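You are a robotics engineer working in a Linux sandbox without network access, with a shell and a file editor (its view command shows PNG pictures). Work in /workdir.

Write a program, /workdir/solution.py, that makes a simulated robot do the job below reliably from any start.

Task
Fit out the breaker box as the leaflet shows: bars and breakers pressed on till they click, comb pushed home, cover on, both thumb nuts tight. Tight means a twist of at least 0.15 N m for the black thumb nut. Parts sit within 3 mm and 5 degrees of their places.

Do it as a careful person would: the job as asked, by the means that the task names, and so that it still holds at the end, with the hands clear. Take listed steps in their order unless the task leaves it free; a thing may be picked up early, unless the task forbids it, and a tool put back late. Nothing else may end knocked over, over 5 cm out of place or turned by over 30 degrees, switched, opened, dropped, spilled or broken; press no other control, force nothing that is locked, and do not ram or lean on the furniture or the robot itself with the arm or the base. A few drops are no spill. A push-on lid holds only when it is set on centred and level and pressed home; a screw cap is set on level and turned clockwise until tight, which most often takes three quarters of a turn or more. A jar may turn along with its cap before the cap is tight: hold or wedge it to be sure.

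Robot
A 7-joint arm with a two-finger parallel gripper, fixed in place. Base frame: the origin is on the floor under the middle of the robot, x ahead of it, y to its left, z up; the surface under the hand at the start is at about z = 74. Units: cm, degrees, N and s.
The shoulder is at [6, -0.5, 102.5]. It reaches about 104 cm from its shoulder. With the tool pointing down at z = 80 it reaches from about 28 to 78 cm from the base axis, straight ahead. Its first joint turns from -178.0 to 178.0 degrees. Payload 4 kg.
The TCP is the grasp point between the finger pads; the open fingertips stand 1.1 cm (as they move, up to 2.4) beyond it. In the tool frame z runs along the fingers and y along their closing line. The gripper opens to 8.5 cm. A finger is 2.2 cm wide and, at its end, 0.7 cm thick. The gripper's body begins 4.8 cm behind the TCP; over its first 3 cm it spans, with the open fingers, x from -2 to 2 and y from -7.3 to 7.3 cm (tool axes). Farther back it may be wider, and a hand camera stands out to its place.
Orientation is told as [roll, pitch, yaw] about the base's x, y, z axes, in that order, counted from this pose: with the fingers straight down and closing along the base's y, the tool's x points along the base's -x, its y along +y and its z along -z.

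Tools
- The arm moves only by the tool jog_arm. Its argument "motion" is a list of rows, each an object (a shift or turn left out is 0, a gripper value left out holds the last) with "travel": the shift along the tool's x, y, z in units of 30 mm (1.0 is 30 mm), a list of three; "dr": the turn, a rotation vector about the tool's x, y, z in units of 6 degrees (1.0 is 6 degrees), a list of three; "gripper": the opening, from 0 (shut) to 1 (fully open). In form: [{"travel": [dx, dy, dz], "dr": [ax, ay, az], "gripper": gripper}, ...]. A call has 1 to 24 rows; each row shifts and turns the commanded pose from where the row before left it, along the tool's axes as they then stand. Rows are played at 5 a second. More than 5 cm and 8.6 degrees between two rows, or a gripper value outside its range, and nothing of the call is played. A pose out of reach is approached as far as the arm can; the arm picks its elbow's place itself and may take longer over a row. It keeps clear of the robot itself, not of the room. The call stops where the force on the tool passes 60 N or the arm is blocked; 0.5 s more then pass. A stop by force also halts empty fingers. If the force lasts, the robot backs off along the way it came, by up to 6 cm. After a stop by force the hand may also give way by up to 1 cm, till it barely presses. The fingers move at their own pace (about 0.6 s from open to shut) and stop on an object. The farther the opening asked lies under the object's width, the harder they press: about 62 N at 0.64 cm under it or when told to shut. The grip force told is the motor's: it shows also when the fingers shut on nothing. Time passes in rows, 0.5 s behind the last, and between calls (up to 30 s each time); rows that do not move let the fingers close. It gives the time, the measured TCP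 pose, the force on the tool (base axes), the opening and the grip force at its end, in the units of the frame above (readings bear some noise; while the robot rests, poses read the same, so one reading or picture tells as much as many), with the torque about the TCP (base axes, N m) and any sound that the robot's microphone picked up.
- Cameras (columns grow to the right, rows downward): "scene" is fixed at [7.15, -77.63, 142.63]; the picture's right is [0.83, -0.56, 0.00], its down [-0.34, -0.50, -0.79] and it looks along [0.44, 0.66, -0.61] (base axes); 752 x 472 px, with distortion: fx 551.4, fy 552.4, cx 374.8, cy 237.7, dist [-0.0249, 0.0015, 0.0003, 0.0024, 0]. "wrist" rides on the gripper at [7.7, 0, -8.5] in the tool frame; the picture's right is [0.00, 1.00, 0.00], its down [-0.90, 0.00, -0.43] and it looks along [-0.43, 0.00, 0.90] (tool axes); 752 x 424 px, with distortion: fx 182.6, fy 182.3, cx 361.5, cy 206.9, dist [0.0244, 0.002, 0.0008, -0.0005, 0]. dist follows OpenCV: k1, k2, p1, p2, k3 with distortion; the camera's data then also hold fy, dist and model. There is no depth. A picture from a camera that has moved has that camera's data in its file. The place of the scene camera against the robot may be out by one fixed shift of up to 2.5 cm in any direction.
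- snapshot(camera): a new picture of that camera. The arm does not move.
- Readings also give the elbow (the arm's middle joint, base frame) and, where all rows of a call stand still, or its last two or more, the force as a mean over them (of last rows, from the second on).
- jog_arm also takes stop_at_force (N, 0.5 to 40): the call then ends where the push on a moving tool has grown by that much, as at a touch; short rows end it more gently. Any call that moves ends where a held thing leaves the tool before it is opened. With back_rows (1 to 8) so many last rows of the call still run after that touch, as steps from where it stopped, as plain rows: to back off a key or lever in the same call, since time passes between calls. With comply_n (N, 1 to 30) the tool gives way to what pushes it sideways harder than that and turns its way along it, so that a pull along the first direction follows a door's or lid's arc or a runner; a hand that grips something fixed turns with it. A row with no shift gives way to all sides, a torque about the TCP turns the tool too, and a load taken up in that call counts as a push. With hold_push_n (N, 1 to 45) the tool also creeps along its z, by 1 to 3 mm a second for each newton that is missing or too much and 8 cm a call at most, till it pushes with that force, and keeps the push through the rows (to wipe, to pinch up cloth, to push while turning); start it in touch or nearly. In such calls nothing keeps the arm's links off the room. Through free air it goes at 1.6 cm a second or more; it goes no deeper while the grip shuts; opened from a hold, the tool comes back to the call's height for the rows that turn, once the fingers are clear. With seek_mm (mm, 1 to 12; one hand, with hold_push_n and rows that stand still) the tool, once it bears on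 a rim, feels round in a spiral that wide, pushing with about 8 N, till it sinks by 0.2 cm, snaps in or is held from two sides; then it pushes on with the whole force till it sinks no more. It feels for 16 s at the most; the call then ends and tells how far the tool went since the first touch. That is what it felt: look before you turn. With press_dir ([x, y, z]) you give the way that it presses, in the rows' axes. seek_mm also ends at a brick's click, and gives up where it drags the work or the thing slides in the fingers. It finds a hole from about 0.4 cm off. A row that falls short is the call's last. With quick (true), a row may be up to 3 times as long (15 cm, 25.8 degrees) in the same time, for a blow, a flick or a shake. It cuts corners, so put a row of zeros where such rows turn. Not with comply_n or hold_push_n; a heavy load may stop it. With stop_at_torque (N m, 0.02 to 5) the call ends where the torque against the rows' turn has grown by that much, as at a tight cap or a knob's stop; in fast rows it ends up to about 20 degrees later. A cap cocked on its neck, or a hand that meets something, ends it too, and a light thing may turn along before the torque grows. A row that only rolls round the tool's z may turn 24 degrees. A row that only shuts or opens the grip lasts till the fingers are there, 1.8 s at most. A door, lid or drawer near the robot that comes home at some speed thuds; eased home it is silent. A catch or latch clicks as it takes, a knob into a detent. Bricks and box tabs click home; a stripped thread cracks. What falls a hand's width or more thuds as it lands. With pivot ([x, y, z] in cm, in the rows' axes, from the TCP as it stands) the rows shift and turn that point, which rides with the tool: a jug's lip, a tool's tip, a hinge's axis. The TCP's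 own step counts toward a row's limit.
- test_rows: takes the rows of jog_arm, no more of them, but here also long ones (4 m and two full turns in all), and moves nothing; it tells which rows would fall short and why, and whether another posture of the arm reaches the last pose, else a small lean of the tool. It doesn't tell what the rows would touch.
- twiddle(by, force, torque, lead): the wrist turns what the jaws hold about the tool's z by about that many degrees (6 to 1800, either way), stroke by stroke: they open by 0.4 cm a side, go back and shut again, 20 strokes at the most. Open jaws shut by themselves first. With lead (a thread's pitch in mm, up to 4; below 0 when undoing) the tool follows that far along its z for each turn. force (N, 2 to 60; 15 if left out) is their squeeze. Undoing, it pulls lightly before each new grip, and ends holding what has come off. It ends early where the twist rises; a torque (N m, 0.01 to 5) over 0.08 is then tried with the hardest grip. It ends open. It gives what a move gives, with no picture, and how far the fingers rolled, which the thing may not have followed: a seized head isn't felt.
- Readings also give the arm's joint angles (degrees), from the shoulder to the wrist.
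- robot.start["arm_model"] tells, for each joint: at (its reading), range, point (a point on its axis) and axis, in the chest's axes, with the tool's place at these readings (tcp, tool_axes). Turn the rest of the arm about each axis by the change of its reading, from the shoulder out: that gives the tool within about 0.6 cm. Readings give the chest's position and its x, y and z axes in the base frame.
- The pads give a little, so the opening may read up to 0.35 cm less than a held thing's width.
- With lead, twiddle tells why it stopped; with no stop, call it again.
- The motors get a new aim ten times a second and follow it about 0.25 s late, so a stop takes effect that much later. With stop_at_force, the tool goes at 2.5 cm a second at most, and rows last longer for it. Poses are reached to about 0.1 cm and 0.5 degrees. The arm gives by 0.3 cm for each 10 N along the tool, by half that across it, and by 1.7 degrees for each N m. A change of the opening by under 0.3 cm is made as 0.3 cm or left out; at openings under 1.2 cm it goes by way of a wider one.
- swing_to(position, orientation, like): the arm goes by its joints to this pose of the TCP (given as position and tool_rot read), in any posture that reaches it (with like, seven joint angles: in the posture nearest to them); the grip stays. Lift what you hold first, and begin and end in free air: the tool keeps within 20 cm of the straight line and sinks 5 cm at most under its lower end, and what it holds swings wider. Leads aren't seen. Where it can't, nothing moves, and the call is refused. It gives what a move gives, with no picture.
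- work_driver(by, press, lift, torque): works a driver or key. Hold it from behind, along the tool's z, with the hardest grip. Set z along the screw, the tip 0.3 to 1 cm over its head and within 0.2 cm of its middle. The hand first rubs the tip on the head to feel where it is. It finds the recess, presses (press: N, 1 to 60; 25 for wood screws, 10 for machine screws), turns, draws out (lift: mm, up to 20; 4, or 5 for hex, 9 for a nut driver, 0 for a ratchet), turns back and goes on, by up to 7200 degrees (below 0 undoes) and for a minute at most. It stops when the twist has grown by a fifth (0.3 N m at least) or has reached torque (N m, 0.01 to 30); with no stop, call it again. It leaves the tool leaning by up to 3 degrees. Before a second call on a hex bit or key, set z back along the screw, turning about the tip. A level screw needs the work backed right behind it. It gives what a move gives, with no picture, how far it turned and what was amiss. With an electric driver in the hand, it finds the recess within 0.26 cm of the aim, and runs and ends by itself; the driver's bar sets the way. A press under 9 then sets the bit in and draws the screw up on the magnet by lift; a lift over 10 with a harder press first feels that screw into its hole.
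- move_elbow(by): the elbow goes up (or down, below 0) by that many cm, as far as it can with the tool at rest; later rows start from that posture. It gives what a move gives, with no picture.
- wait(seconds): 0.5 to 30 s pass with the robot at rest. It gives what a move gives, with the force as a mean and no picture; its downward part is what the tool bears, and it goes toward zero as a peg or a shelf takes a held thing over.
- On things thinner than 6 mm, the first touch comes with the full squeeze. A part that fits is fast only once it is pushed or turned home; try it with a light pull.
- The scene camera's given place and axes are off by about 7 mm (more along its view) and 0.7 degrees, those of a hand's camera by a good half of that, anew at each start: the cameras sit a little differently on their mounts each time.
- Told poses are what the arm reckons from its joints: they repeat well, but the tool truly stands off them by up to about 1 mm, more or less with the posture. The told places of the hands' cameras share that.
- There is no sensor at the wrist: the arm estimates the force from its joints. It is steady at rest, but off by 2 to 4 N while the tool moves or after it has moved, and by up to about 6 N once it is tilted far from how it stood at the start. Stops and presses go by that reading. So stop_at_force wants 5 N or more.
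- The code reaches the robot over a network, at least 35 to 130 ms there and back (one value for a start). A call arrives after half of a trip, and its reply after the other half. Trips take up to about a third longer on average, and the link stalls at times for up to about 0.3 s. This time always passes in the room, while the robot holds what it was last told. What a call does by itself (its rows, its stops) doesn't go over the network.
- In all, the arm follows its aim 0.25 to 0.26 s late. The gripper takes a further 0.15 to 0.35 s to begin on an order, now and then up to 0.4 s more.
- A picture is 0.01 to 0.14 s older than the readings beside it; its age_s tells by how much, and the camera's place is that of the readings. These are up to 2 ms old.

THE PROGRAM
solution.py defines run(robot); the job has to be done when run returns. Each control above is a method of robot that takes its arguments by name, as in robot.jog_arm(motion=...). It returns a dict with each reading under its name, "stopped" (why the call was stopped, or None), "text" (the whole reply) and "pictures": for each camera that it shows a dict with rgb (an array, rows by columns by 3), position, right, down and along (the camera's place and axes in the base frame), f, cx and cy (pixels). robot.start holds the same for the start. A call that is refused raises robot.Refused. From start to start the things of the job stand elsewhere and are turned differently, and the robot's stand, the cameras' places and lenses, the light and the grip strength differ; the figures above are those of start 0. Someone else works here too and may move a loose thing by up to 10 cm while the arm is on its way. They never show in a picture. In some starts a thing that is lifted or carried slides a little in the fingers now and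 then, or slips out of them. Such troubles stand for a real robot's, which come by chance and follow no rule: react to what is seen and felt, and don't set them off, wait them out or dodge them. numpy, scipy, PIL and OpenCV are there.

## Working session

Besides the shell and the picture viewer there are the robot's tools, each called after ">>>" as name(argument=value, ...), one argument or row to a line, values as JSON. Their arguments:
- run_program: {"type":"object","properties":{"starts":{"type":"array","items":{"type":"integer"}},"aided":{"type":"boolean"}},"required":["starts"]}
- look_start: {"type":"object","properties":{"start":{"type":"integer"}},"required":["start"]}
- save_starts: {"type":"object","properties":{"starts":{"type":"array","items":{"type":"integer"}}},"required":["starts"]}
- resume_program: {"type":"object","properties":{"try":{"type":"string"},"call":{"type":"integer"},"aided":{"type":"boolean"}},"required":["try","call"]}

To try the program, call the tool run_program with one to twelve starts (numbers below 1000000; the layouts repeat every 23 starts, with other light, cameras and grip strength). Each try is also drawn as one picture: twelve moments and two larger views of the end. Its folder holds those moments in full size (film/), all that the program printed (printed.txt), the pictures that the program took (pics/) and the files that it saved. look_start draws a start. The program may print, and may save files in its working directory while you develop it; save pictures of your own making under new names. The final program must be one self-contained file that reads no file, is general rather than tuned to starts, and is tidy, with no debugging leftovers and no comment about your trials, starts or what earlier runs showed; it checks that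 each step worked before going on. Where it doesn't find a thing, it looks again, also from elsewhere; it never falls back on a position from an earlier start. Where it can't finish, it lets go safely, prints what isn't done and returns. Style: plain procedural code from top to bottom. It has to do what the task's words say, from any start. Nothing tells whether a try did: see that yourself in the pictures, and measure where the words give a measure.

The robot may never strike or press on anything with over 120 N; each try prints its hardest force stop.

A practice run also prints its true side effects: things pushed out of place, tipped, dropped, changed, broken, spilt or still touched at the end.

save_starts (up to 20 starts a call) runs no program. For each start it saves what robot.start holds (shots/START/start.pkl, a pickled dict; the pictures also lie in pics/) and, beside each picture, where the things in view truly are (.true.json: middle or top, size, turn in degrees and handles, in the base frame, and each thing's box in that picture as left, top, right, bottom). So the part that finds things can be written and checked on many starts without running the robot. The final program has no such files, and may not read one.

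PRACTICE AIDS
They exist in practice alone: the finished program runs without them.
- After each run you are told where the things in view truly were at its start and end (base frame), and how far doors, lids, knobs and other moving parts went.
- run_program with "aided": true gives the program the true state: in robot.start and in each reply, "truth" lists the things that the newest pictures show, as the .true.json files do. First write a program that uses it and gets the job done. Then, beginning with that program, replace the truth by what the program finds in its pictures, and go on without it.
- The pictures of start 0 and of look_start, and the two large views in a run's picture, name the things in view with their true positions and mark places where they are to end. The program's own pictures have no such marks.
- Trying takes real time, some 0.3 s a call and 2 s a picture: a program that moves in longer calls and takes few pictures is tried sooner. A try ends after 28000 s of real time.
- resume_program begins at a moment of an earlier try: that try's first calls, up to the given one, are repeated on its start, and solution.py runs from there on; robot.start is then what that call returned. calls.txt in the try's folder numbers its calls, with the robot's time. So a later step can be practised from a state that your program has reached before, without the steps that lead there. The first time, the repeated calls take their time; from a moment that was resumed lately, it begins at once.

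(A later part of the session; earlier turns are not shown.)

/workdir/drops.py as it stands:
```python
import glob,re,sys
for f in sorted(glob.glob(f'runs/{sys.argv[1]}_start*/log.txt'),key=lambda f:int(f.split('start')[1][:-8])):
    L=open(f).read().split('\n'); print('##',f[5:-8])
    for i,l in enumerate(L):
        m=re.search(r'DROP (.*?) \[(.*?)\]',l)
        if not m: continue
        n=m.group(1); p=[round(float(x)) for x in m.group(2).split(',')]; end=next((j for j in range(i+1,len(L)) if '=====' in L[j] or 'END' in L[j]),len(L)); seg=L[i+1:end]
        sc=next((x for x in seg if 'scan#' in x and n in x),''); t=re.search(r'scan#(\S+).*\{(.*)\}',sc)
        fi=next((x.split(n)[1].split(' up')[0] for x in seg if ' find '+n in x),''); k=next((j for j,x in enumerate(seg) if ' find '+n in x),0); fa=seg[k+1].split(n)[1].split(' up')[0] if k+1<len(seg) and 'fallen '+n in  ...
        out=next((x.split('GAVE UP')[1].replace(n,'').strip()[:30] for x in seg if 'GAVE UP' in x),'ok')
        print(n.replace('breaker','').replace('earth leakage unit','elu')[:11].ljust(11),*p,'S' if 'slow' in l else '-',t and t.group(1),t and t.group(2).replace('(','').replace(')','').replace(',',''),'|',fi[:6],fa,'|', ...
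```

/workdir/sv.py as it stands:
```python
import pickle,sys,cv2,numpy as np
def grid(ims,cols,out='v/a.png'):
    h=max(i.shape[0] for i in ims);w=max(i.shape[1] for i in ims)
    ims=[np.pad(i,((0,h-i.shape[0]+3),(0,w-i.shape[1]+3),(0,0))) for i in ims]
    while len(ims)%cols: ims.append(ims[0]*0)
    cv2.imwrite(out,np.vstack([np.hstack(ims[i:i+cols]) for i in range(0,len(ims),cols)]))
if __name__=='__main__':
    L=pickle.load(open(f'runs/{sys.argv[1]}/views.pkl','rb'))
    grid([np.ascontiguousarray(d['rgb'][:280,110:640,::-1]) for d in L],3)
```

```bash
cd /workdir; cat dev_log.py; cat dd.py; ls runs | tail -15
```

```text
# ======== development logging (never part of the final file)
import pickle as _pk, time as _time, traceback as _tb
_L = open('log.txt', 'w'); _J = open('joints.txt', 'w'); _S = {'calls': 0, 't': 0, 'pics': 0, 'looks': [], 'truth': [], 'states': {}}
def _log(*a): print(f"{_S['calls']:4d} {_S['t']:5.0f}", *a, file=_L, flush=True)
def _r(v, n=2): return ' '.join(f"{x:.{n}f}" for x in np.ravel(v))
def _six(p): return _r(p[:3, 3]) + ' /' + _r(twist(p[:3, :3]), 1)
def _dropping(kw):
    n = world['held']; rng = _S.setdefault('rng', np.random.default_rng(int(abs(world['joints']).sum() * 10) + _DROP))
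    if not n or n == 'base' or n in _S.setdefault('dropped', set()) or 'travel' not in kw['motion'][0]: return False
    left = _S.setdefault('left', {}); left.setdefault(n, rng.uniform(0.5, 7.5)); rows = kw['motion']
    for i, r in enumerate(rows):
        dt = max(0.2, 3 * np.linalg.norm(r['travel']) / 2.5 * ('stop_at_force' in kw))
        if left[n] < dt:
            g = min(1.0, (world['width'] + 1.0) / 8.5)
            if dt > 0.3: kw['motion'] = rows[:i] + [dict(r, travel=[x * left[n] / dt for x in r['travel']], dr=[0, 0, 0]), {'gripper': g}]
            else: kw['motion'] = rows[:i] + [dict(q, gripper=g) for q in rows[i:i + 3]]
            _S['dropped'].add(n); return True
        left[n] -= dt
    return False
class _Robot:
    def __init__(s, r): s.r = r; s.start = r.start; s.Refused = r.Refused
    def __getattr__(s, k):
        def call(**kw):
            if _DROP and k == 'jog_arm' and _dropping(kw): 
                rep = s.r.jog_arm(**kw); _S['calls'] += 2; _log('DROP', world['held'], rep['position'], 'row', len(kw['motion']), 'slow' if 'stop_at_force' in kw else '')
                rep = s.r.jog_arm(motion=[{'gripper': 0.0}]); _S['calls'] += 1; s.r.wait(seconds=1); rep['grip_width'] = 0.0; _S['calls'] -= 0
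                return rep
            if _DROP and k == 'twiddle': return dict(s.r.wait(seconds=0.5), stopped='torque asked for')
            rep = getattr(s.r, k)(**kw); _S['calls'] += 1; _S['t'] = rep.get('time_s', _S['t'])
            if 'joint angles' in rep: _print(_S['calls'], k, len(kw.get('motion', [])), _S['t'], rep['position'], rep['tool_rot'], rep['joint angles'], rep['force'], rep['grip_width'], file=_J, flush=True)
            if k == 'snapshot': _S['pics'] += 1; _S['truth'] = rep.get('truth', []); _S['pic'] = rep['pictures']['wrist']
            if k == 'twiddle': _log('twiddle', kw, rep['stopped'], rep.get('fingers rolled'), rep.get('strokes'), rep['position'], rep['tool_rot'], rep['ft_torque'])
            if kw.get('seek_mm'): _log('seek', rep['position'], rep['force'], rep['text'][-330:].replace('\n', ' | '))
            if k == 'test_rows' and 'would fall short' in rep: _log('short', len(kw['motion']), str(rep['would fall short'])[:150])
            if k == 'jog_arm' and (rep['stopped'] and 'changed by as much' not in rep['stopped'] or any('out of reach' in q for q in rep)): _log('STOP', rep['stopped'], [(q, rep[q]) for q in rep if 'out of reach' in q], rep['position'], rep['joint angles'], rep['force'])
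            if rep.get('heard'): _log('heard', rep['heard'], 'F', rep['force'])
            return rep
        return call
_TN = {'base': 'base', 'cover': 'cover', 'comb': 'comb', 'blue bar': 'blue', 'green bar': 'green', 'main switch': 'red', 'earth leakage unit': 'leak', 'white breaker': 'white', 'black breaker': 'black b'}
def _true(name, pose):
    key = _TN.get(name) or ('nut' if 'nut' in name else 'grey'); c = middle_of(name, pose) if name != 'base' else apply(pose, [0, 0, 3.8])
    ts = [t for t in _S['truth'] if key in t['name']]
    if not ts: return ''
    t = min(ts, key=lambda t: np.linalg.norm(c - t['centre']))
    return f"err[{_r(c - t['centre'])}" + (f" {wrap(2 * (heading(pose[:3, 0]) - t['yaw'])) / 2:.0f}" if 'nut' not in name and abs(pose[2, 0]) < .5 else '') + ']'
def _wrap(name, after, before=None):
    f = globals()[name]
    def g(*a, **k):
        b = before(*a, **k) if before else None
        out = f(*a, **k); after(out, b, *a, **k); return out
    globals()[name] = g
def _state(): return {k: (dict(v) if isinstance(v, dict) else list(v) if isinstance(v, list) else v) for k, v in world.items() if k != 'robot'}
def _view_after(view, b):
    _S['looks'].append(dict(world=_state(), base=SOLIDS['base'], pic={k: v for k, v in _S['pic'].items() if k != 'rgb'}, png=cv2.imencode('.webp', _S['pic']['rgb'][:320], [cv2.IMWRITE_WEBP_QUALITY, 101])[1], truth=_S['truth'], call=_S['calls'], asked=_S.pop('asked', None))); _S['view'] = view
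_wrap('take_view', _view_after)
def _look_before(*names): _S['asked'] = names; return len(_S['looks'])
def _look_after(ok, i, *names):
    old = _S['looks'][i]['world']; out = []
    if ok:
        for n in ([old['held']] if old['held'] else []) + list(names):
            d = inverse(old['tcp']) @ world['poses'][n] @ inverse(old['poses'][n]) @ old['tcp']; p = inverse(old['poses'][n]) @ world['poses'][n]
            q, e = support(n, world['poses'][n], [_S['view']]); out.append(f"{n}{'*' if n == old['held'] else ''} q{q:.2f}/{e} d[{_six(p)}] {_true(n, world['poses'][n])}")
    _log(f'look#{i}', ok, ' | '.join(out))
_wrap('look', _look_after, _look_before)
_wrap('find', lambda out, b, name, *a: _log('find', name, f'q{out[0]:.2f}', _r(middle_of(name, out[1]), 1) + ' up ' + _r(out[1][2, :3], 0) + f' yaw {heading(out[1][:3, 0]):.0f}' if out[1] is not None else ''))
def _fallen_after(out, b, name, *a):
    if out[1] is None: return _log('fallen', name, 'none')
    _log('fallen', name, f'q{out[0]:.2f}', _r(middle_of(name, out[1]), 1), 'up', _r(out[1][2, :3], 1))
_wrap('find_fallen', _fallen_after)
def _scan_after(out, b, ys, height):
    if not world['plans']: return
    for n in world['lost']:
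        key = _TN.get(n) or ('nut' if 'nut' in n else 'grey'); known = [middle_of(m, p) for m, p in world['poses'].items()] + [apply(world['poses']['base'], SEATS[m]) + middle_of(m, np.eye(4)) for m in SEATS if 'base' in world['poses'] and m not in world['poses'] and m not in world['lost']]
        ts = {tuple(t['centre']): t['tilt'] for l in _S['looks'][-len(out):] for t in l['truth'] if key in t['name'] and min(np.linalg.norm(c - t['centre']) for c in known) > 0.6}
        _log(f"scan#{len(_S['looks']) - len(out)}:{len(out)} truth", n, ts, 'in base', [_r(apply(inverse(world['poses']['base']), c), 1) for c in ts if 'base' in world['poses']])
_wrap('scan', _scan_after)
_wrap('search', lambda *a: None, lambda: world['lost'] and _log('SEARCH', world['lost']))
_wrap('unwind', lambda *a: _log('unwind', world['joints']))
_wrap('survey', lambda *a: _log('survey', _r([world['front'], world['foot']], 1), 'mount', _six(world['mount'])))
_wrap('lower', lambda out, b, pose, force=7: _log(f'lower {out:.2f} F', _r(world['force'], 0), 'xy', _r((world['tcp'] - pose)[:2, 3])))
_wrap('rub', lambda *a: _log('rub z', _r(world['tcp'][2, 3] - a[1]), 'F', _r(world['force'], 0)), lambda o: world['tcp'][2, 3])
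_wrap('press_till_click', lambda out, b, w: _log('press', out, 'sank', _r(b - world['tcp'][2, 3]), 'F', _r(world['force'], 0), 'at', _six(inverse(world['poses']['base']) @ world['poses'][world['held']]) if world['held'] else ''), lambda w: world['tcp'][2, 3])
_wrap('set_fingers', lambda out, b, w: w == 0 and _log('shut', world['width']))
def _grip_before(s):
    a = world['poses'][s['name']] @ s['pick']; b = s['place'] @ s['tool'] if 'place' in s else a
    _log(f"GRIP {s['name']} w{s['width']:.1f} at {_r(a[:3, 3], 0)} t{tilt_of(a):.0f} r{roll_of(a):.0f} > {'seat' if s.get('seat') is not None else _r(b[:3, 3], 0)} t{tilt_of(b):.0f} r{roll_of(b):.0f}")
_wrap('grip', lambda *a: None, _grip_before)
def _part_before(name): _S['states'][name] = (_S['calls'], _state(), SOLIDS['base']); _log('=====', name)
_wrap('fit_part', lambda *a: None, _part_before)
_print = print
def print(*a, **k):
    if 'file' in k: return _print(*a, **k)
    _log('PRINT', *a); _print(*a)
_run = run
def run(robot):
    global survey, SEATS
    t0 = _time.time()
    try:
        if _RESUME:
            def survey():
                world.update(_RESUME[1]); SOLIDS['base'] = _RESUME[2]; _S['calls'] = _RESUME[0]
            part = fit_part
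            globals()['fit_part'] = lambda name: part(name) if name in world['poses'] else None
        if _DROP:
            part3 = fit_part
            def tolerant(name):
                try: part3(name)
                except Stuck as e:
                    _log('GAVE UP', name, e)
                    for m in world['lost'] + [name] * (not world['held']): world['poses'].pop(m, None)
                    _S.setdefault('gone', set()).update(world['lost']); world['lost'] = []
                    if 'base' not in world['poses']: raise
            globals()['fit_part'] = lambda name: tolerant(name) if name in world['poses'] else None
            globals()['check_nut'] = lambda name: None
        if _UNTIL:
            part2 = fit_part; names = list(SEATS)
            globals()['fit_part'] = lambda name: part2(name) if names.index(name) <= names.index(_UNTIL) else None
        _run(_Robot(robot))
    except Exception:
        _log(_tb.format_exc()); _print(_tb.format_exc()[-400:])
    finally:
        _log('END real', round(_time.time() - t0), 'cpu', round(_time.process_time()))
        _pk.dump({'looks': _S['looks'], 'states': _S['states']}, open('looks.pkl', 'wb'))
from dv import *
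D=pickle.load(open('drops.pkl','rb'))
def case(key):
    d=D[key]
    for l in d['looks']:
        im=np.zeros((424,752,3),np.uint8); im[:320]=cv2.imdecode(l['png'],1); l['pic']['rgb']=im
    V=[enter(l) for l in d['looks']]; SOLIDS['base']=d['looks'][0]['base']; n=d['name']
    key=[k for k,v in TN.items() if v in n][0]; known=[middle_of(m,p) for m,p in world['poses'].items()]
    ts=list({tuple(t['centre']):t for l in d['looks'] for t in l['truth'] if key in t['name'] and min(np.linalg.norm(c-t['centre']) for c in known)>.6}.values())
    t=min(ts,key=lambda t:np.hypot(*(np.array(t['centre'])-d['drop'])[:2]),default=None)
    ys=[eye(v)[1] for v in V]
    return n,V,t,(np.array([world['front'],min(ys)-7]),np.array([world['foot'],max(ys)+7]))
def crop(V,c,k=2.4,r=62):
    v=nearest_views(V,np.array(c),1)[0]; p=project(v,np.array(c)).astype(int); im=np.pad(v['rgb'],((r,r),(r,r),(0,0)))[p[1]:p[1]+2*r,p[0]:p[0]+2*r,::-1]
    return cv2.LUT(cv2.resize(np.ascontiguousarray(im),None,fx=k,fy=k,interpolation=cv2.INTER_CUBIC),(255*(np.arange(256)/255)**0.7).astype(np.uint8))
026_start1
027_start1
028_start1
029_start1
030_start31
031_start11
031_start12
031_start16
031_start17
031_start18
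031_start2
031_start22
031_start4
031_start7
031_start8
```

```bash
cd /workdir; python drops.py 031 2>&1 | cut -c1-170 | head -90
```

```text
## 031_start2
blue bar    51 44 87 - 15:3 51.1 46.7 74.7: 90 |  q0.89  | ok
green bar   51 49 82 S 25:3 42.3 46.1 75.1: 180 |  q0.69  | ok
main switch 54 6 90 - 37:3 53.6 4.9 77.1: 90 |  q0.00  q0.85 53.6 4.8 77.1 | ok
elu         54 2 90 - 47:3 53.5 2.8 78.4: 0 |  q0.20  q0.89 53.4 2.7 78.5 | ok
white       53 0 82 - 56:3 44.4 -8.0 89.3: 13 44.5 0.0 89.3: 13 44.5 8.0 89.3: 13 |  q0.21  q0.27 61.3 12.5 78.2 | not found:
first grey  54 -3 89 S 83:3 53.4 -2.2 78.3: 0 |  q0.01  q0.51 54.4 -0.3 77.2 | no way to take the
second grey 54 -5 90 S 88:3 53.4 -4.1 78.3: 0 |  q0.07  q0.58 53.4 -2.3 78.4 | ok
black       54 -6 88 S 96:3 44.3 -13.9 90.0: 13 44.3 -5.9 90.0: 13 44.3 2.1 90.0: 13 |  q0.17  q0.23 52.6 -6.0 78.2 | not found:
## 031_start4
blue bar    60 41 84 S 16:3 51.2 75.6 1.1: 0 |  q0.00  q0.34 63.9 34.4 76.4 | not found:
green bar   74 -12 86 - 43:3 73.5 -11.8 76.4: 0 |  q0.00  q0.88 73.7 -11.8 76.5 | ok
main switch 67 -3 83 S 51:3 67.4 -12.7 77.1: 90 |  q0.00  q0.87 67.5 -12.7 77.1 | ok
elu         67 -7 83 S 63:3 59.9 -0.2 87.2: 6 59.8 -8.1 87.3: 6 59.9 -16.2 87.4: 6 |  q0.31  q0.34 57.3 -4.8 75.7 | not found: first grey breaker
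white       65 15 86 - 191:3 67.2 15.8 74.9: 90 |  q0.94  | too many setbacks with the
second grey 68 -14 83 S 219:3 67.3 -15.0 76.2: 90 61.1 22.3 74.9: 90 |  q0.05  q0.26 62.5 -9.2 76.2 | too many setbacks with the
comb        63 33 79 S 239:3 65.8 33.9 74.8: 0 |  q0.85  | second grey breaker too many s
black       61 19 86 S 250:3 61.8 17.3 76.0: 78 |  q0.51  q0.86 61.9 17.3 76.0 | too many setbacks with the
cover       65 -13 92 - 287:3 64.4 -8.7 80.6: 12 |  q0.21  q0.41 64.8 -8.9 77.6 | not found: base,
## 031_start7
blue bar    61 50 87 - 15:3 61.7 51.0 74.7: 90 |  q0.84  | ok
green bar   60 41 86 - 26:3 54.5 50.4 74.7: 90 |  q0.94  | ok
main switch 64 7 90 - 37:3 69.5 12.8 77.1: 84 |  q0.36  q0.71 69.4 12.9 77.0 | no way to take the
elu         66 19 90 - 41:3 57.3 42.2 76.9: 93 |  q0.00  q0.02 60.8 32.8 83.7 | not found: second grey breaker
white       60 5 90 - 78:3 60.9 3.3 78.3: 0 |  q0.32  q0.89 60.7 3.3 78.3 | ok
first grey  61 4 89 S 86:3 61.0 4.0 78.3: 0 51.5 40.6 74.9: 90 |  q0.14  q0.58 60.8 4.1 78.3 | ok
black       60 19 90 - 93:3 59.2 16.6 74.9: 90 |  q0.89  | no way to take the
comb        67 8 87 - 97:3 61.2 11.2 76.6: 176 |  q0.03  q0.65 61.1 10.7 76.1 | no way to take the
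cover       67 -27 90 - 101:3 64.5 -30.7 76.9: 1 |  q0.79  | too many setbacks with the
## 031_start8
blue bar    65 2 87 - 15:3 55.2 12.3 74.7: 90 |  q0.70  | ok
green bar   69 49 80 S 27:3 69.7 46.8 74.7: 90 |  q0.87  | ok
main switch 69 6 89 S 43:3 68.5 6.2 78.3: 0 |  q0.02  q0.90 68.7 6.2 78.3 | ok
elu         70 19 89 S 59:3 70.3 19.0 77.5: 0 |  q0.85  | ok
white       65 19 90 - 66:3 -35.6 70.0 0.9: 90 |  q0.14  q0.21 74.7 3.9 83.9 | not found:
first grey  69 -2 89 S 97:3 68.5 -2.1 78.3: 0 |  q0.00  q0.48 69.4 -0.2 77.1 | ok
second grey 69 -4 89 S 112:3 68.5 -4.0 78.3: 0 |  q0.00  q0.61 68.7 -4.0 78.3 | ok
black       60 22 90 - 119:3 65.3 26.5 74.9: 90 |  q0.88  | ok
comb        65 6 87 - 130:3 63.0 14.5 75.0: 90 |  q0.85  | no way to take the
cover       72 3 89 S 135:3  |  q0.06  q0.16 78.3 -10.4 82.5 | not found:
## 031_start11
blue bar    65 10 88 - 15:3 64.0 14.8 74.7: 90 |  q0.88  | not found: second grey breaker
second grey 62 18 90 - 20:3 62.2 21.8 76.2: 67 58.9 40.5 74.9: 90 |  q0.26  q0.28 61.4 25.2 79.7 | blue bar not found:
green bar   68 25 86 - 72:3 67.4 35.3 75.1: 0 |  q0.81  | ok
elu         69 29 86 - 83:3 67.3 26.0 77.5: 66 |  q0.33  q0.85 67.2 26.1 77.6 | no way to take the
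second nut  66 -14 86 - 91:3 78.1 -18.8 75.0: 34 |  q0.01  q0.68 57.4 -24.1 74.7 | earth leakage unit no way to t
black       64 27 91 - 96:3 -9.6 -23.6 3.9: 90 |  q0.04  q0.06 56.6 35.6 77.6 | not found:
## 031_start12
blue bar    55 51 82 - 17:3 55.9 50.1 74.7: 90 |  q0.93  | ok
green bar   55 49 86 - 26:3 56.4 47.7 74.7: 90 |  q0.84  | ok
main switch 57 5 90 - 41:3 58.1 7.5 78.6: 7 |  q0.00  q0.83 58.1 7.5 78.6 | ok
elu         57 2 82 - 50:3 49.2 9.5 89.2: 13 49.2 1.5 89.3: 13 49.3 -6.5 89.3: 13 |  q0.25  q0.35 47.7 6.5 75.8 | not found:
white       57 -2 82 S 82:3 49.6 -9.6 88.9: 13 49.6 -1.6 88.9: 13 49.6 6.4 89.0: 13 |  q0.01  q0.32 47.1 -5.7 74.5 | not found:
first grey  59 42 87 S 124:3 61.6 34.3 74.9: 90 61.2 58.9 77.5: 0 |  q0.55  q0.55 61.6 34.3 74.9 | not found: comb
second grey 59 35 85 S 167:3 62.7 40.3 74.9: 90 61.2 58.9 77.5: 0 |  q0.17  q0.33 53.7 41.3 82.0 | too many setbacks with the
cover       55 22 90 - 228:3 54.4 18.9 77.6: 5 |  q0.50  q0.92 54.4 18.9 77.6 | too many setbacks with the
## 031_start16
blue bar    67 51 82 - 18:3 67.2 52.2 74.7: 90 |  q0.87  | ok
green bar   57 44 86 S 28:3 77.9 48.3 0.7: 90 |  q0.00  q0.08 52.9 41.4 74.4 | not found:
main switch 69 0 90 - 54:3 72.4 6.8 76.8: 72 |  q0.36  q0.71 72.4 6.8 76.8 | not found: second grey breaker
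elu         61 36 80 S 89:3 62.5 39.2 75.8: 90 |  q0.91  | too many setbacks with the
first grey  68 -12 82 - 126:3 65.1 3.4 76.2: 67 59.6 -19.7 89.2: 13 59.6 -11.7 89.2: 13 59.6 -3.8 89.2: 13 |  q0.16  q0.32 62.9 3.4 80.9 | not found:
black       68 -16 85 S 153:3 67.7 -15.7 78.3: 0 |  q0.20  q0.88 67.8 -15.7 78.3 | ok
comb        69 19 87 - 160:3 72.0 22.7 75.0: 90 |  q0.83  | no way to take the
cover       72 -8 90 - 165:3 67.9 -8.8 80.1: 9 |  q0.12  q0.92 68.0 -8.8 80.1 | no way to take the
## 031_start17
blue bar    56 17 87 - 15:3 58.6 23.3 74.7: 90 |  q0.84  | ok
green bar   63 -5 86 - 30:3 62.2 -8.5 75.3: 90 |  q0.00  q0.87 62.2 -8.6 75.4 | ok
main switch 56 43 89 - 43:3 69.8 48.5 76.1: 90 |  q0.17  q0.25 69.0 47.7 75.4 | no way to take the
elu         61 11 80 S 55:3 61.7 13.9 75.8: 90 |  q0.88  | ok
white       58 -7 83 - 70:3 50.0 -14.5 88.7: 12 49.9 -6.6 88.7: 11 50.0 1.5 88.7: 12 |  q0.19  q0.25 47.5 -3.0 75.3 | not found:
black       58 -13 83 - 150:3 50.9 -21.2 87.3: 14 50.8 -13.3 87.5: 14 50.7 -5.4 87.6: 14 |  q0.14  q0.23 49.0 -18.2 76.6 | ok
cover       62 -9 86 S 188:3 58.2 -5.5 79.1: 3 |  q0.08  q0.26 58.3 -12.9 78.8 | not found:
first nut   56 3 88 - 215:3 59.9 3.8 81.2: 177 |  q0.40  q0.39 60.6 -0.3 76.5 | not found: base
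## 031_start18
blue bar    55 51 86 - 15:3 55.1 51.5 74.7: 90 |  q0.90  | ok
green bar   56 41 79 S 27:3 56.0 41.4 74.7: 90 |  q0.77  | ok
main switch 59 6 85 S 37:3 58.5 6.2 78.3: 0 |  q0.00  q0.86 58.6 6.3 78.3 | ok
elu         59 2 85 S 45:3 58.5 2.4 78.3: 0 |  q0.00  q0.85 58.5 2.5 78.4 | ok
white       59 -1 86 S 53:3 58.5 -0.3 78.3: 0 |  q0.16  q0.79 58.5 -0.2 78.3 | ok
first grey  58 2 90 - 60:3 57.1 13.6 76.0: 113 |  q0.10  q0.21 53.3 14.6 76.8 | not found:
second grey 59 -4 90 - 86:3 59.5 -6.2 78.6: 7 57.1 13.6 76.0: 113 |  q0.03  q0.46 59.6 -6.2 78.7 | ok
comb        52 -1 82 S 116:3 52.8 -0.8 76.8: 0 |  q0.02  q0.97 52.8 -0.8 76.8 | no way to take the
cover       62 1 86 S 121:3 58.5 1.1 79.5: 5 |  q0.08  q0.29 56.2 -5.0 77.6 | not found:
first nut   48 9 93 - 148:3 56.1 26.4 74.7: 0 45.4 4.9 74.7: 0 |  q0.85  | not found: base
## 031_start22
blue bar    56 31 88 - 15:3 58.5 44.0 74.7: 90 |  q0.88  | ok
green bar   60 34 86 - 26:3 60.1 28.7 74.7: 90 |  q0.81  | ok
main switch 59 -4 88 S 38:3 58.5 -3.9 78.3: 0 |  q0.00  q0.88 58.5 -3.9 78.3 | ok
elu         62 27 86 - 45:3 63.4 31.9 77.3: 167 |  q0.20  q0.31 63.8 33.6 75.1 | not found:
```

```bash
cd /workdir; grep -n "" runs/031_start12/log.txt | sed -n '/===== second grey/,$p' | cut -c1-190 | grep -v "^.*find \|fallen " | head -70
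```

```text
218: 660  1192 ===== second grey breaker
219: 662  1192 GRIP second grey breaker w4.5 at 51 14 81 t0 r59 > seat t0 r95
220: 666  1209 SEARCH ['base', 'black breaker', 'second grey breaker']
221: 678  1230 scan#154:4 truth base {(50.4, 48.5, 77.8): 0} in base []
222: 678  1230 scan#154:4 truth black breaker {(58.5, 59.9, 77.5): 0} in base []
223: 678  1230 scan#154:4 truth second grey breaker {(61.6, 34.3, 74.9): 90, (61.2, 58.9, 77.5): 0} in base []
229: 699  1280 scan#158:7 truth base {(50.4, 48.5, 77.8): 0} in base []
232: 699  1280 look#153 False 
233: 701  1280 GRIP second grey breaker w4.5 at 60 31 76 t55 r27 > 59 35 81 t35 r89
234: 705  1315 look#165 True second grey breaker q0.45/74 d[0.00 -0.01 -0.01 /-0.3 0.0 0.0] err[-0.01 -0.01 -0.03]
235: 707  1324 lower 0.00 F 1 1 1 xy -0.02 -0.01
236: 708  1326 shut 4.53
237: 712  1332 look#166 True second grey breaker* q0.82/100 d[-0.15 0.10 -0.05 /0.6 0.0 0.3] err[0.01 -0.10 0.02 0]
238: 714  1332 DROP second grey breaker [59.41, 35.34, 84.97] row 3 slow
239: 715  1332 PRINT Trying again: it slipped out of the fingers
240: 716  1340 SEARCH ['second grey breaker']
241: 725  1350 scan#167:3 truth second grey breaker {(62.7, 40.3, 74.9): 90, (61.2, 58.9, 77.5): 0} in base ['-0.8 14.6 0.9', '-14.7 2.1 3.5']
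244: 746  1383 scan#170:7 truth second grey breaker {(62.7, 40.3, 74.9): 90, (61.2, 58.9, 77.5): 0} in base ['-0.8 14.6 0.9', '-14.7 2.1 3.5']
247: 748  1383 GRIP second grey breaker w4.5 at 60 58 81 t35 r-29 > 59 43 81 t35 r-81
248: 753  1424 look#177 True second grey breaker q0.67/73 d[-0.03 -0.03 0.00 /0.0 -0.0 -0.2] err[0.06 0.03 0.05 -1]
249: 755  1430 lower 0.03 F 0 0 1 xy 0.08 0.04
250: 756  1432 shut 4.53
251: 760  1437 look#178 True second grey breaker* q0.83/40 d[0.13 0.01 -0.09 /0.0 0.0 0.0] err[0.01 0.04 -0.07 0]
252: 762  1443 lower 1.76 F 0 2 1 xy -0.04 0.03
253: 762  1443 PRINT Trying again: the place for the second grey breaker was not free
254: 767  1447 look#179 True second grey breaker* q0.82/43 d[-0.06 0.01 0.04 /0.0 -0.0 0.0] err[0.10 -0.03 -0.03 -0]
255: 769  1452 lower 1.83 F -0 0 2 xy 0.03 -0.03
256: 769  1452 PRINT Trying again: the place for the second grey breaker was not free
257: 774  1456 look#180 True second grey breaker* q0.84/42 d[0.04 -0.02 -0.03 /0.0 0.0 0.0] err[0.07 -0.06 -0.04 -0]
258: 776  1461 lower 1.79 F -1 1 2 xy -0.05 0.04
259: 776  1461 PRINT Trying again: the place for the second grey breaker was not free
260: 781  1465 look#181 True second grey breaker* q0.82/43 d[-0.02 0.03 0.01 /-0.0 0.0 0.0] err[0.06 0.00 -0.07 0]
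261: 783  1471 lower 1.80 F 1 0 1 xy -0.08 -0.01
262: 783  1471 PRINT Trying again: the place for the second grey breaker was not free
263: 788  1474 look#182 True second grey breaker* q0.79/37 d[-0.10 0.01 -0.83 /-0.1 0.5 -0.2] err[0.13 -0.14 -0.22 -0]
264: 790  1480 lower 1.69 F 0 0 2 xy 0.03 0.02
265: 790  1480 PRINT Trying again: the place for the second grey breaker was not free
266: 795  1484 look#183 True second grey breaker* q0.74/37 d[0.01 -0.00 -0.01 /-0.0 0.0 -0.0] err[0.21 -0.09 -0.28 -0]
267: 797  1492 lower 1.67 F -0 0 3 xy -0.02 -0.02
268: 797  1492 PRINT Trying again: the place for the second grey breaker was not free
269: 802  1496 look#184 True second grey breaker* q0.76/37 d[0.04 0.01 -0.03 /-0.0 0.0 -0.0] err[0.19 -0.00 -0.31 0]
270: 804  1502 lower 1.61 F 0 1 1 xy 0.02 -0.02
271: 804  1502 PRINT Trying again: the place for the second grey breaker was not free
272: 809  1505 look#185 True second grey breaker* q0.79/38 d[-0.03 0.02 0.02 /-0.0 -0.0 -0.0] err[0.17 -0.08 -0.25 0]
273: 811  1511 lower 1.66 F 0 -0 3 xy -0.04 -0.01
274: 811  1511 PRINT Trying again: the place for the second grey breaker was not free
275: 816  1515 look#186 True second grey breaker* q0.76/37 d[0.01 -0.01 -0.00 /0.0 0.0 0.0] err[0.14 -0.12 -0.24 -0]
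276: 818  1521 lower 1.63 F 0 0 2 xy -0.03 0.04
277: 818  1521 PRINT Trying again: the place for the second grey breaker was not free
278: 823  1528 look#187 True second grey breaker* q0.76/37 d[0.16 -0.00 -0.11 /-0.0 0.0 -0.0] err[-0.04 0.13 -0.35 -0]
279: 825  1537 lower 1.58 F 1 1 -0 xy 0.00 0.00
280: 825  1537 PRINT Trying again: the place for the second grey breaker was not free
281: 825  1537 GAVE UP second grey breaker too many setbacks with the second grey breaker
282: 825  1537 ===== black breaker
283: 830  1544 look#188 True second grey breaker* q0.83/37 d[-0.17 0.00 0.12 /0.0 -0.0 0.0] err[0.11 -0.08 -0.26 0]
284: 832  1550 lower 1.66 F -0 0 2 xy -0.01 -0.01
285: 832  1550 PRINT Trying again: the place for the second grey breaker was not free
286: 837  1553 look#189 True second grey breaker* q0.78/37 d[-0.02 -0.01 0.01 /0.0 -0.0 -0.0] err[0.22 -0.12 0.10 -0]
287: 839  1559 lower 2.03 F 0 0 2 xy -0.02 0.06
288: 839  1559 PRINT Trying again: the place for the second grey breaker was not free
289: 844  1566 look#190 True second grey breaker* q0.76/37 d[0.13 0.03 -0.09 /-0.0 0.0 -0.0] err[0.03 0.22 0.11 -0]
290: 846  1574 lower 1.99 F 1 -0 2 xy 0.05 -0.02
291: 846  1574 PRINT Trying again: the place for the second grey breaker was not free
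292: 851  1579 look#191 True second grey breaker* q0.70/38 d[-0.12 0.01 0.08 /-0.0 -0.0 -0.0] err[0.30 0.13 0.14 -0]
293: 853  1592 lower 2.03 F 0 0 1 xy -0.05 -0.01
294: 853  1592 PRINT Trying again: the place for the second grey breaker was not free
295: 858  1598 look#192 True second grey breaker* q0.76/36 d[-0.06 -0.00 -0.57 /0.1 0.5 0.1] err[0.30 -0.08 -0.43 0]
296: 860  1604 lower 1.46 F 1 -0 2 xy 0.01 -0.04
297: 860  1604 PRINT Trying again: the place for the second grey breaker was not free
298: 865  1611 look#193 True second grey breaker* q0.69/38 d[0.10 -0.02 -0.07 /0.0 0.0 0.0] err[0.07 0.26 -0.56 -0]
```

```bash
cd /workdir; grep -n "" runs/031_start12/log.txt | sed -n '165,218p' | cut -c1-170 | grep -v "^.*find \|fallen \|scan#" | head -50; awk '$1>=640 && $1<=666' runs/031_start12/joints.txt | cut -c1-170
```

```text
165: 469   856 heard thud, thud F [0.7, -11.7, 3.8]
166: 474   861 heard thud, thud F [-1.7, -14.8, 4.3]
173: 497   911 GAVE UP white breaker not found: white breaker
174: 497   911 ===== first grey breaker
175: 499   911 GRIP first grey breaker w4.5 at 54 34 81 t0 r62 > seat t0 r93
176: 500   940 heard thud F [0.0, 2.9, 1.0]
177: 503   947 SEARCH ['first grey breaker']
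184: 533   987 look#107 False 
185: 535   987 GRIP first grey breaker w4.5 at 60 58 81 t25 r-22 > 55 47 81 t25 r-11
186: 540  1026 look#118 True first grey breaker q0.59/75 d[-0.14 0.00 -0.00 /0.0 -0.0 1.0] err[0.12 -0.01 0.05 1]
187: 543  1032 lower 0.44 F 3 2 4 xy 0.10 -0.05
188: 544  1033 PRINT Trying again: the fingers missed the first grey breaker
189: 545  1034 SEARCH ['first grey breaker']
192: 556  1043 GRIP first grey breaker w4.5 at 53 60 81 t15 r2 > 59 42 81 t15 r69
193: 560  1050 look#122 True first grey breaker q0.48/109 d[0.02 -0.02 -0.00 /-0.0 -0.0 -0.3] err[-0.03 0.01 0.05 0]
194: 562  1055 lower -0.04 F -1 0 2 xy 0.05 -0.01
195: 563  1056 shut 4.5
196: 567  1062 look#123 True first grey breaker* q0.80/100 d[0.06 0.03 -0.02 /-0.0 -0.0 -0.0] err[0.03 -0.02 0.01 -0]
197: 569  1062 DROP first grey breaker [58.83, 42.14, 87.02] row 2 slow
198: 570  1062 PRINT Trying again: it slipped out of the fingers
199: 570  1062 SEARCH ['first grey breaker']
203: 581  1078 GRIP first grey breaker w4.5 at 60 32 77 t40 r27 > 60 38 81 t50 r103
204: 585  1090 SEARCH ['comb']
217: 660  1192 GAVE UP first grey breaker not found: comb
218: 660  1192 ===== second grey breaker
640 jog_arm 4 1174.4 [48.06, 45.05, 96.98] [0.0, 12.9, 179.9] [59.4, 39.6, 15.1, 65.5, 0.1, 67.2, -48.5] [0.4, 0.2, 1.2] 5.77
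641 wait 0 1175.5 [48.08, 45.04, 96.89] [0.0, 12.9, 179.9] [59.4, 39.6, 15.1, 65.6, 0.1, 67.2, -48.5] [1.0, 0.6, 1.2] 5.77
643 jog_arm 4 1177.0 [48.14, 29.46, 96.89] [-0.2, 13.0, 179.9] [50.1, 24.7, 15.2, 91.7, 1.6, 53.8, -37.7] [-0.4, 2.2, -0.3] 5.77
644 wait 0 1178.1 [48.09, 29.53, 96.89] [0.1, 13.0, 179.9] [50.4, 24.9, 15.3, 91.4, 1.8, 54.1, -38.0] [-0.1, 2.2, 0.4] 5.77
646 jog_arm 4 1179.7 [48.1, 14.01, 96.94] [-0.1, 13.1, -180.0] [34.6, 14.8, 16.4, 106.4, 0.1, 46.9, -19.3] [1.0, 1.6, 1.0] 5.77
647 wait 0 1180.8 [48.1, 14.01, 96.93] [-0.1, 13.1, 179.9] [34.7, 14.8, 16.4, 106.4, 0.2, 46.9, -19.4] [0.7, 1.4, 1.1] 5.77
649 jog_arm 4 1182.3 [48.05, -1.53, 96.96] [-0.2, 13.2, 179.9] [15.9, 11.6, 22.6, 111.1, -8.3, 45.4, 10.9] [-0.2, 1.5, 0.9] 5.77
650 wait 0 1183.4 [48.11, -1.44, 96.95] [0.0, 13.1, 179.9] [16.3, 11.6, 22.6, 111.0, -8.0, 45.4, 10.3] [-0.4, 1.3, 0.8] 5.77
652 jog_arm 4 1185.0 [48.11, -17.12, 97.0] [-0.2, 13.2, 179.9] [-7.1, 16.8, 24.8, 104.4, -18.0, 50.2, 40.6] [1.1, 2.4, 0.2] 5.77
653 wait 0 1186.1 [48.1, -17.03, 96.96] [-0.1, 13.2, 179.9] [-6.8, 16.7, 24.9, 104.5, -17.8, 50.0, 40.2] [1.0, 2.4, 0.7] 5.77
655 jog_arm 4 1187.8 [48.11, -32.47, 96.95] [-0.1, 13.0, 180.0] [-26.0, 28.2, 26.2, 87.7, -25.3, 60.2, 60.0] [0.1, 1.9, 1.8] 5.77
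656 wait 0 1188.9 [48.11, -32.46, 96.95] [0.0, 13.0, -180.0] [-25.9, 28.2, 26.2, 87.8, -25.3, 60.1, 60.0] [0.3, 1.9, 1.7] 5.77
658 jog_arm 4 1190.5 [48.16, -47.97, 97.0] [-0.2, 12.8, -179.8] [-43.2, 44.1, 24.0, 58.4, -28.6, 75.3, 66.5] [-0.7, 1.8, 1.2] 5.77
659 wait 0 1191.5 [48.15, -47.99, 96.95] [0.0, 12.8, -179.9] [-43.1, 43.9, 24.1, 58.8, -28.6, 74.9, 66.5] [1.0, 1.4, 0.2] 5.77
663 jog_arm 1 1203.7 [48.15, -47.99, 96.95] [0.0, 12.8, -179.9] [-43.1, 43.9, 24.1, 58.8, -28.6, 74.9, 66.5] [1.2, 1.4, 0.3] 5.77
664 jog_arm 16 1208.2 [51.44, 14.07, 85.19] [0.1, 0.0, -105.9] [22.1, 34.8, 7.6, 97.0, -5.7, 48.5, 62.1] [0.6, 0.3, -0.9] 5.77
665 wait 0 1209.3 [51.44, 14.06, 85.18] [0.1, 0.0, -105.9] [22.1, 34.8, 7.7, 97.0, -5.7, 48.5, 62.1] [0.7, 0.4, -0.7] 5.77
```

```bash
cd /workdir; cat slips.py; python slips.py 'runs/02[345]_*' | cut -c1-220 | head -30; cat dv.py
```

```text
import glob,re,sys
tot={}
for f in sorted(glob.glob(sys.argv[1])):
    L=open(f).read().split('\n'); g=None; k=0
    for i,l in enumerate(L):
        if ' GRIP ' in l: g=l
        m=re.search(r' shut ([\d.]+)$',l)
        if m and g and float(m.group(1))>.3:
            k+=1; key=' '.join(re.search(r'GRIP (?:\w+ )*?(\w+) w([\d.]+)',g).groups())+(' tilt' if int(re.search(r' t(\d+)',g).group(1))>20 else ''); tot[key]=tot.get(key,0)+1
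        if 'slipped' in l and len(sys.argv)<3:
            print(f[5:-8],'grip#',k,g[11:100]); print('     ',next(x for x in L[i::-1] if 'STOP' in x or 'GRIP' in x)[:140].replace('the commanded pose is now the measured one',''))
            for m in L[i+1:i+4]:
                if 'find' in m: print('     ',m[:100])
print(tot)
import pickle,glob,sys,time
from sv import grid
for f in sorted(glob.glob('src/[1-8]*.py')): exec(compile(open(f).read(),f,'exec'))
world.update(missed=[],mount=np.eye(4),poses={},front=36,foot=84,held=None,plans=0,links=(42.07,31.44,30.95),shoulder=np.array([6,0,102.47]),width=8.5)
def mk(s):
    world['tcp']=s['tcp']; world['width']=s['width']; return make_view(s)
TN={'base':'base','cover':'cover','comb':'comb','blue':'blue bar','green':'green bar','red':'main switch','leak':'earth leakage unit','white':'white breaker','black b':'black breaker','grey':'grey breaker','nut':'nut'}
def truth(L):
    T={}
    for t in {(t['name'],tuple(t['centre'])):t for d in L for t in d['truth']}.values():
        for k,n in TN.items():
            if k in t['name']:
                if n in('grey breaker','nut'): n=('second ' if 'first '+n in T else 'first ')+n
                T[n]=t; break
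    return T
centre=middle_of
def show(v,n,p,k=4,pad=8):
    e=expected_edges(v,SOLIDS[n],p,bodies_but(n))
    if not len(e['pixels']): return np.zeros((9,9,3),np.uint8)
    off,st=find_edges(v,e,2); lo=np.maximum(e['pixels'].min(0).astype(int)-pad,0); hi=e['pixels'].max(0).astype(int)+pad
    im=cv2.resize(np.ascontiguousarray(v['rgb'][lo[1]:hi[1],lo[0]:hi[0],::-1]),None,fx=k,fy=k,interpolation=cv2.INTER_CUBIC)
    im=cv2.LUT(im,(255*(np.arange(256)/255)**0.7).astype(np.uint8))
    for q,o,s in zip(e['pixels'],off,st): cv2.circle(im,tuple(np.round((q-lo+.5)*k-.5).astype(int)),1,(0,255,0) if s>.1 and abs(o)<.8 else (0,0,255) if s>.1 else (255,0,255),-1)
    return im
def load(run):
    L=pickle.load(open(f'runs/{run}/looks.pkl','rb'))['looks']
    for l in L:
        im=np.zeros((424,752,3),np.uint8); im[:320]=cv2.imdecode(l['png'],1); l['pic']['rgb']=im
    return L
def enter(l):
    world.update({k:(dict(v) if isinstance(v,dict) else list(v) if isinstance(v,list) else v) for k,v in l['world'].items()}); SOLIDS['base']=np.vstack([MODELS['base']]+[MODELS[n]+np.r_[np.repeat(SEATS[n],2),0,0] for n in SEATS if len(l['base'])>24 and n not in world['poses'] and n not in world['lost']])
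    return make_view(l['pic'])
def r_(v,n=2): return ' '.join(f"{x:.{n}f}" for x in np.ravel(v))
def six(p): return r_(p[:3,3])+' /'+r_(twist(p[:3,:3]),2)Traceback (most recent call last):
  File "/workdir/slips.py", line 4, in <module>
    L=open(f).read().split('\n'); g=None; k=0
      ~~~~^^^
IsADirectoryError: [Errno 21] Is a directory: 'runs/023_start23'
```

```bash
cd /workdir; python slips.py 'runs/02[345]_*/log.txt' | cut -c1-240 | head -30; cat runs/031_start2/printed.txt | tail -30 | cut -c1-200 | head -5; cat fake.py | head -70
```

```text
023_start23 grip# 4 GRIP green bar w2.2 at 61 23 77 t0 r47 > 62 28 77 t0 r36
       131   219 STOP stopped in row 10: the held thing left the tool;  [] [59.2, 27.23, 86.53] [19.7, 5
       140   226 find green bar q0.78 58.8 26.3 75.1 up 0 0 1 yaw -43
024_start13 grip# 1 GRIP blue bar w5.6 at 54 27 76 t0 r58 > 54 29 76 t0 r107
        56   101 STOP stopped in row 7: the held thing left the tool;  [] [53.89, 29.25, 85.55] [10.0, 5
024_start20 grip# 11 GRIP earth leakage unit w4.5 at 66 31 81 t0 r80 > seat t0 r100
       250   424 STOP stopped in row 5: the held thing left the tool;  [] [65.84, 30.89, 89.65] [22.5, 6
       259   434 find earth leakage unit q0.87 62.5 29.5 77.6 up -0 0 1 yaw -66
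025_start1 grip# 3 GRIP blue bar w5.6 at 60 -23 76 t35 r96 > 57 -25 76 t55 r54
        85   152 STOP stopped in row 2: the held thing left the tool;  [] [56.73, -25.34, 79.58] [-87.5,
        95   161 find blue bar q0.35 54.4 -39.5 74.7 up 0 1 0 yaw -90
025_start13 grip# 14 GRIP black breaker w4.5 at 57 18 81 t0 r75 > seat t0 r100
       349   557 STOP stopped in row 5: the held thing left the tool;  [] [57.03, 17.98, 88.22] [8.5, 41
       358   566 find black breaker q0.87 56.6 23.2 74.9 up 1 -0 0 yaw -75
025_start38 grip# 5 GRIP green bar w1.4 at 56 43 77 t0 r-7 > seat t0 r102
       154   270 STOP stopped in row 4: the held thing left the tool;  [] [58.65, 31.8, 86.36] [19.1, 53
       163   279 find green bar q0.90 58.6 36.4 74.7 up 0 1 0 yaw 37
025_start41 grip# 7 GRIP main switch w4.5 at 62 17 81 t0 r81 > seat t0 r84
       187   310 STOP stopped in row 2: the held thing left the tool;  [] [58.5, 6.13, 86.38] [-18.1, 48
       196   319 find main switch q0.14 42.3 -2.2 75.8 up -1 0 -0 yaw 70
       217   345 find main switch q0.17 65.2 40.7 75.8 up 1 -0 -0 yaw -29
{'bar 5.6': 20, 'bar 5.6 tilt': 58, 'bar 1.4': 59, 'bar 2.2': 19, 'base 3.5': 4, 'bar 2.2 tilt': 3, 'switch 4.5': 24, 'unit 4.5': 26, 'breaker 4.5': 83, 'comb 1.2': 67, 'unit 4.5 tilt': 8, 'switch 3.5': 1, 'unit 3.5': 3, 'switch 4.5 tilt': 
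Trying again: the fingers missed the cover
Trying again: the fingers missed the cover
Trying again: the fingers missed the cover
Trying again: the fingers missed the cover
Trying again: the fingers missed the cover
"""A kinematic stand-in that replays a survey's finds; only to catch plain errors."""
import pickle,sys,os
src=open('solution.py').read(); os.makedirs('/tmp/fk',exist_ok=True); w=pickle.load(open(f'runs/021_start{sys.argv[1]}/found.pkl','rb')); L=pickle.load(open(f'runs/021_start{sys.argv[1]}/views.pkl','rb')); st=pickle.load(open('shots/0/start.pkl','rb')); os.chdir('/tmp/fk')
exec(compile(src,'/workdir/solution.py','exec'))
class R:
    class Refused(Exception): pass
    def __init__(s):
        s.start=st; s.p=frame(st['position'],DOWN); s.w=8.5; s.t=0; s.P=dict(w['poses']); s.held=None; s.tw=0
    def rep(s,**k):
        if s.held: s.P[s.held[0]]=s.p@s.held[1]
        return dict(dict(stopped=None,time_s=s.t,position=s.p[:3,3].tolist(),tool_rot=Rotation.from_matrix(s.p[:3,:3]@DOWN).as_euler('xyz',degrees=True).tolist(),force=[0,0,0],elbow=[0,0,0],ft_torque=[0,0,0],grip_width=s.w,**{'joint angles':[0,0,0,0,0,0,float(roll_of(s.p))]}),**k)
    def jog_arm(s,motion,**k):
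        assert 1<=len(motion)<=24; fr=sys._getframe; heard={}
        names=[]; f=fr()
        while f: names.append(f); f=f.f_back
        for r in motion:
            t=3*np.array(r.get('travel',[0,0,0])); d=6*np.array(r.get('dr',[0,0,0])); assert np.linalg.norm(t)<=5 and np.linalg.norm(d)<=8.6
            s.p=s.p@nudge(np.r_[t,d]); s.t+=.2 if 'stop_at_force' not in k else max(.2,np.linalg.norm(t)/2.5)
            if spare_reach(s.p)<0: _log('FAKE out of reach',s.p[:3,3])
            if 'gripper' in r:
                s.w=8.5*r['gripper']; g=[f for f in names if f.f_code.co_name=='grip' and 'step' in f.f_locals]
                if s.held: n=s.held[0]; s.P[n]=world['poses'][n]
                s.held=None
                if s.w==0 and g: q=g[0].f_locals['step']; s.w=q['width']; s.held=(q['name'],inverse(q['tool']))
        if any(f.f_code.co_name=='press_till_click' for f in names):
            heard={'heard':'snap'}; n=s.held and s.held[0]
            if n: s.P[n]=s.P['base']@frame(SEATS[n]); s.held=None
        if any(f.f_code.co_name=='push_comb' for f in names) and k.get('stop_at_force')==9: s.P['comb']=world['poses']['comb']=s.P['base']@frame(SEATS['comb'])
        s.t+=.5; return s.rep(**heard)
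    def swing_to(s,position,orientation,like): s.p=frame(position,turn(Z,orientation[2])@DOWN); return s.rep()
    def wait(s,seconds): s.t+=seconds; return s.rep()
    def test_rows(s,motion): assert len(motion)<=24,len(motion); return {}
    def twiddle(s,**k): s.tw+=1; s.held=None; return s.rep(stopped=None if s.tw%4==1 else 'rose to the torque asked for')
    def snapshot(s,camera):
        d=dict(L[0]); c=inverse(d['tcp'])@frame(d['position'],np.column_stack([d['right'],d['down'],d['along']])); c=s.p@c
        d.update(position=c[:3,3],right=c[:3,0],down=c[:3,1],along=c[:3,2]); v,u=np.mgrid[0:320,0:752]
        x,y=(u-d['cx'])/d['f'],(v-d['cy'])/d['fy']; x0,y0=x,y
        for i in range(6): r2=x*x+y*y; g=1+d['dist'][0]*r2+d['dist'][1]*r2*r2; x,y=(x0-2*d['dist'][2]*x*y-d['dist'][3]*(r2+2*x*x))/g,(y0-d['dist'][2]*(r2+2*y*y)-2*d['dist'][3]*x*y)/g
        rays=np.stack([x,y,x*0+1],-1).reshape(-1,3)@c[:3,:3].T; out=[]
        for part in np.array_split(rays,12):
            dep,own,paint,nor=cast(c[:3,3],part,[(MODELS[n],p) for n,p in s.P.items()]); col=PAINTS[paint]*(.7+.3*nor[:,2:]); gx=c[0,3]+part[:,0]*(74-c[2,3])/np.minimum(part[:,2],-1e-3)
            col[(own<0)&(gx<w['xe'])]=[.6,.4,.2]; col[(own<0)&(gx>w['xf'])]=[1.5,1.35,1.1]; out.append(col)
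        im=np.zeros((424,752,3),np.uint8); im[:320]=cv2.GaussianBlur((np.vstack(out).reshape(320,752,3)*150).clip(0,255).astype(np.float32),(0,0),.7); d['rgb']=im
        return dict(pictures={'wrist':d})
run(R())
```

```bash
cd /workdir; for f in runs/02[45]_*/log.txt; do awk -v f=$f '/survey/{s=1} s&&/slipped|missed/{k=NR} s&&/SEARCH/&&NR>k+2{print substr(f,6,11), $0}' $f; done | cut -c1-150 | head -40; awk '$1>=348 && $1<=351' runs/025_start13/joints.txt | cut -c1-170;  awk '$1>=186 && $1<=189' runs/025_start41/joints.txt | cut -c1-170
```

```text
024_start0/  452   912 SEARCH ['comb']
024_start14  547  1291 SEARCH ['comb']
024_start16  374   766 SEARCH ['comb']
024_start20  427   749 SEARCH ['comb']
024_start21  527  1070 SEARCH ['comb']
024_start3/  175   318 SEARCH ['main switch']
024_start7/  171   292 SEARCH ['main switch']
024_start7/  381   689 SEARCH ['comb']
348 jog_arm 1 555.9 [57.05, 17.99, 80.74] [0.1, -0.1, -87.4] [9.5, 47.2, -17.3, 84.0, 16.4, 51.2, 60.7] [-0.8, -0.2, 0.9] 4.48
349 jog_arm 5 557.2 [57.03, 17.98, 88.22] [0.4, 0.0, -87.4] [8.5, 41.2, -19.2, 80.2, 14.5, 60.6, 62.3] [-0.9, -0.3, 0.9] 0.0
350 jog_arm 13 560.3 [53.58, 10.34, 93.04] [-0.2, 13.3, 179.8] [18.1, 22.4, 5.5, 103.1, 1.2, 41.6, -14.2] [-0.9, 0.3, 0.2] 0.0
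351 wait 0 561.4 [53.59, 10.33, 92.99] [-0.1, 13.2, 180.0] [18.1, 22.5, 5.5, 103.0, 1.2, 41.7, -14.1] [-0.8, 0.5, 0.9] 0.0
186 jog_arm 1 308.3 [58.59, 6.08, 90.08] [-0.1, 0.3, -90.2] [-18.7, 45.9, -47.4, 80.3, 34.3, 68.7, 57.5] [-2.5, -2.6, -3.3] 4.49
187 jog_arm 6 310.2 [58.5, 6.13, 86.38] [-0.1, 0.3, -90.1] [-18.1, 48.3, -45.5, 83.2, 36.1, 63.8, 56.0] [-1.6, -2.6, 1.0] 1.68
188 jog_arm 12 313.2 [47.54, -1.8, 93.04] [0.0, 13.4, 179.8] [-26.0, 16.5, -28.3, 115.0, 12.9, 37.6, -9.9] [-2.3, -1.2, -0.7] 0.0
189 wait 0 314.2 [47.56, -1.77, 93.01] [0.1, 13.3, -180.0] [-26.0, 16.6, -28.3, 114.8, 13.0, 37.8, -9.8] [-2.2, -1.1, -0.7] 0.0
```

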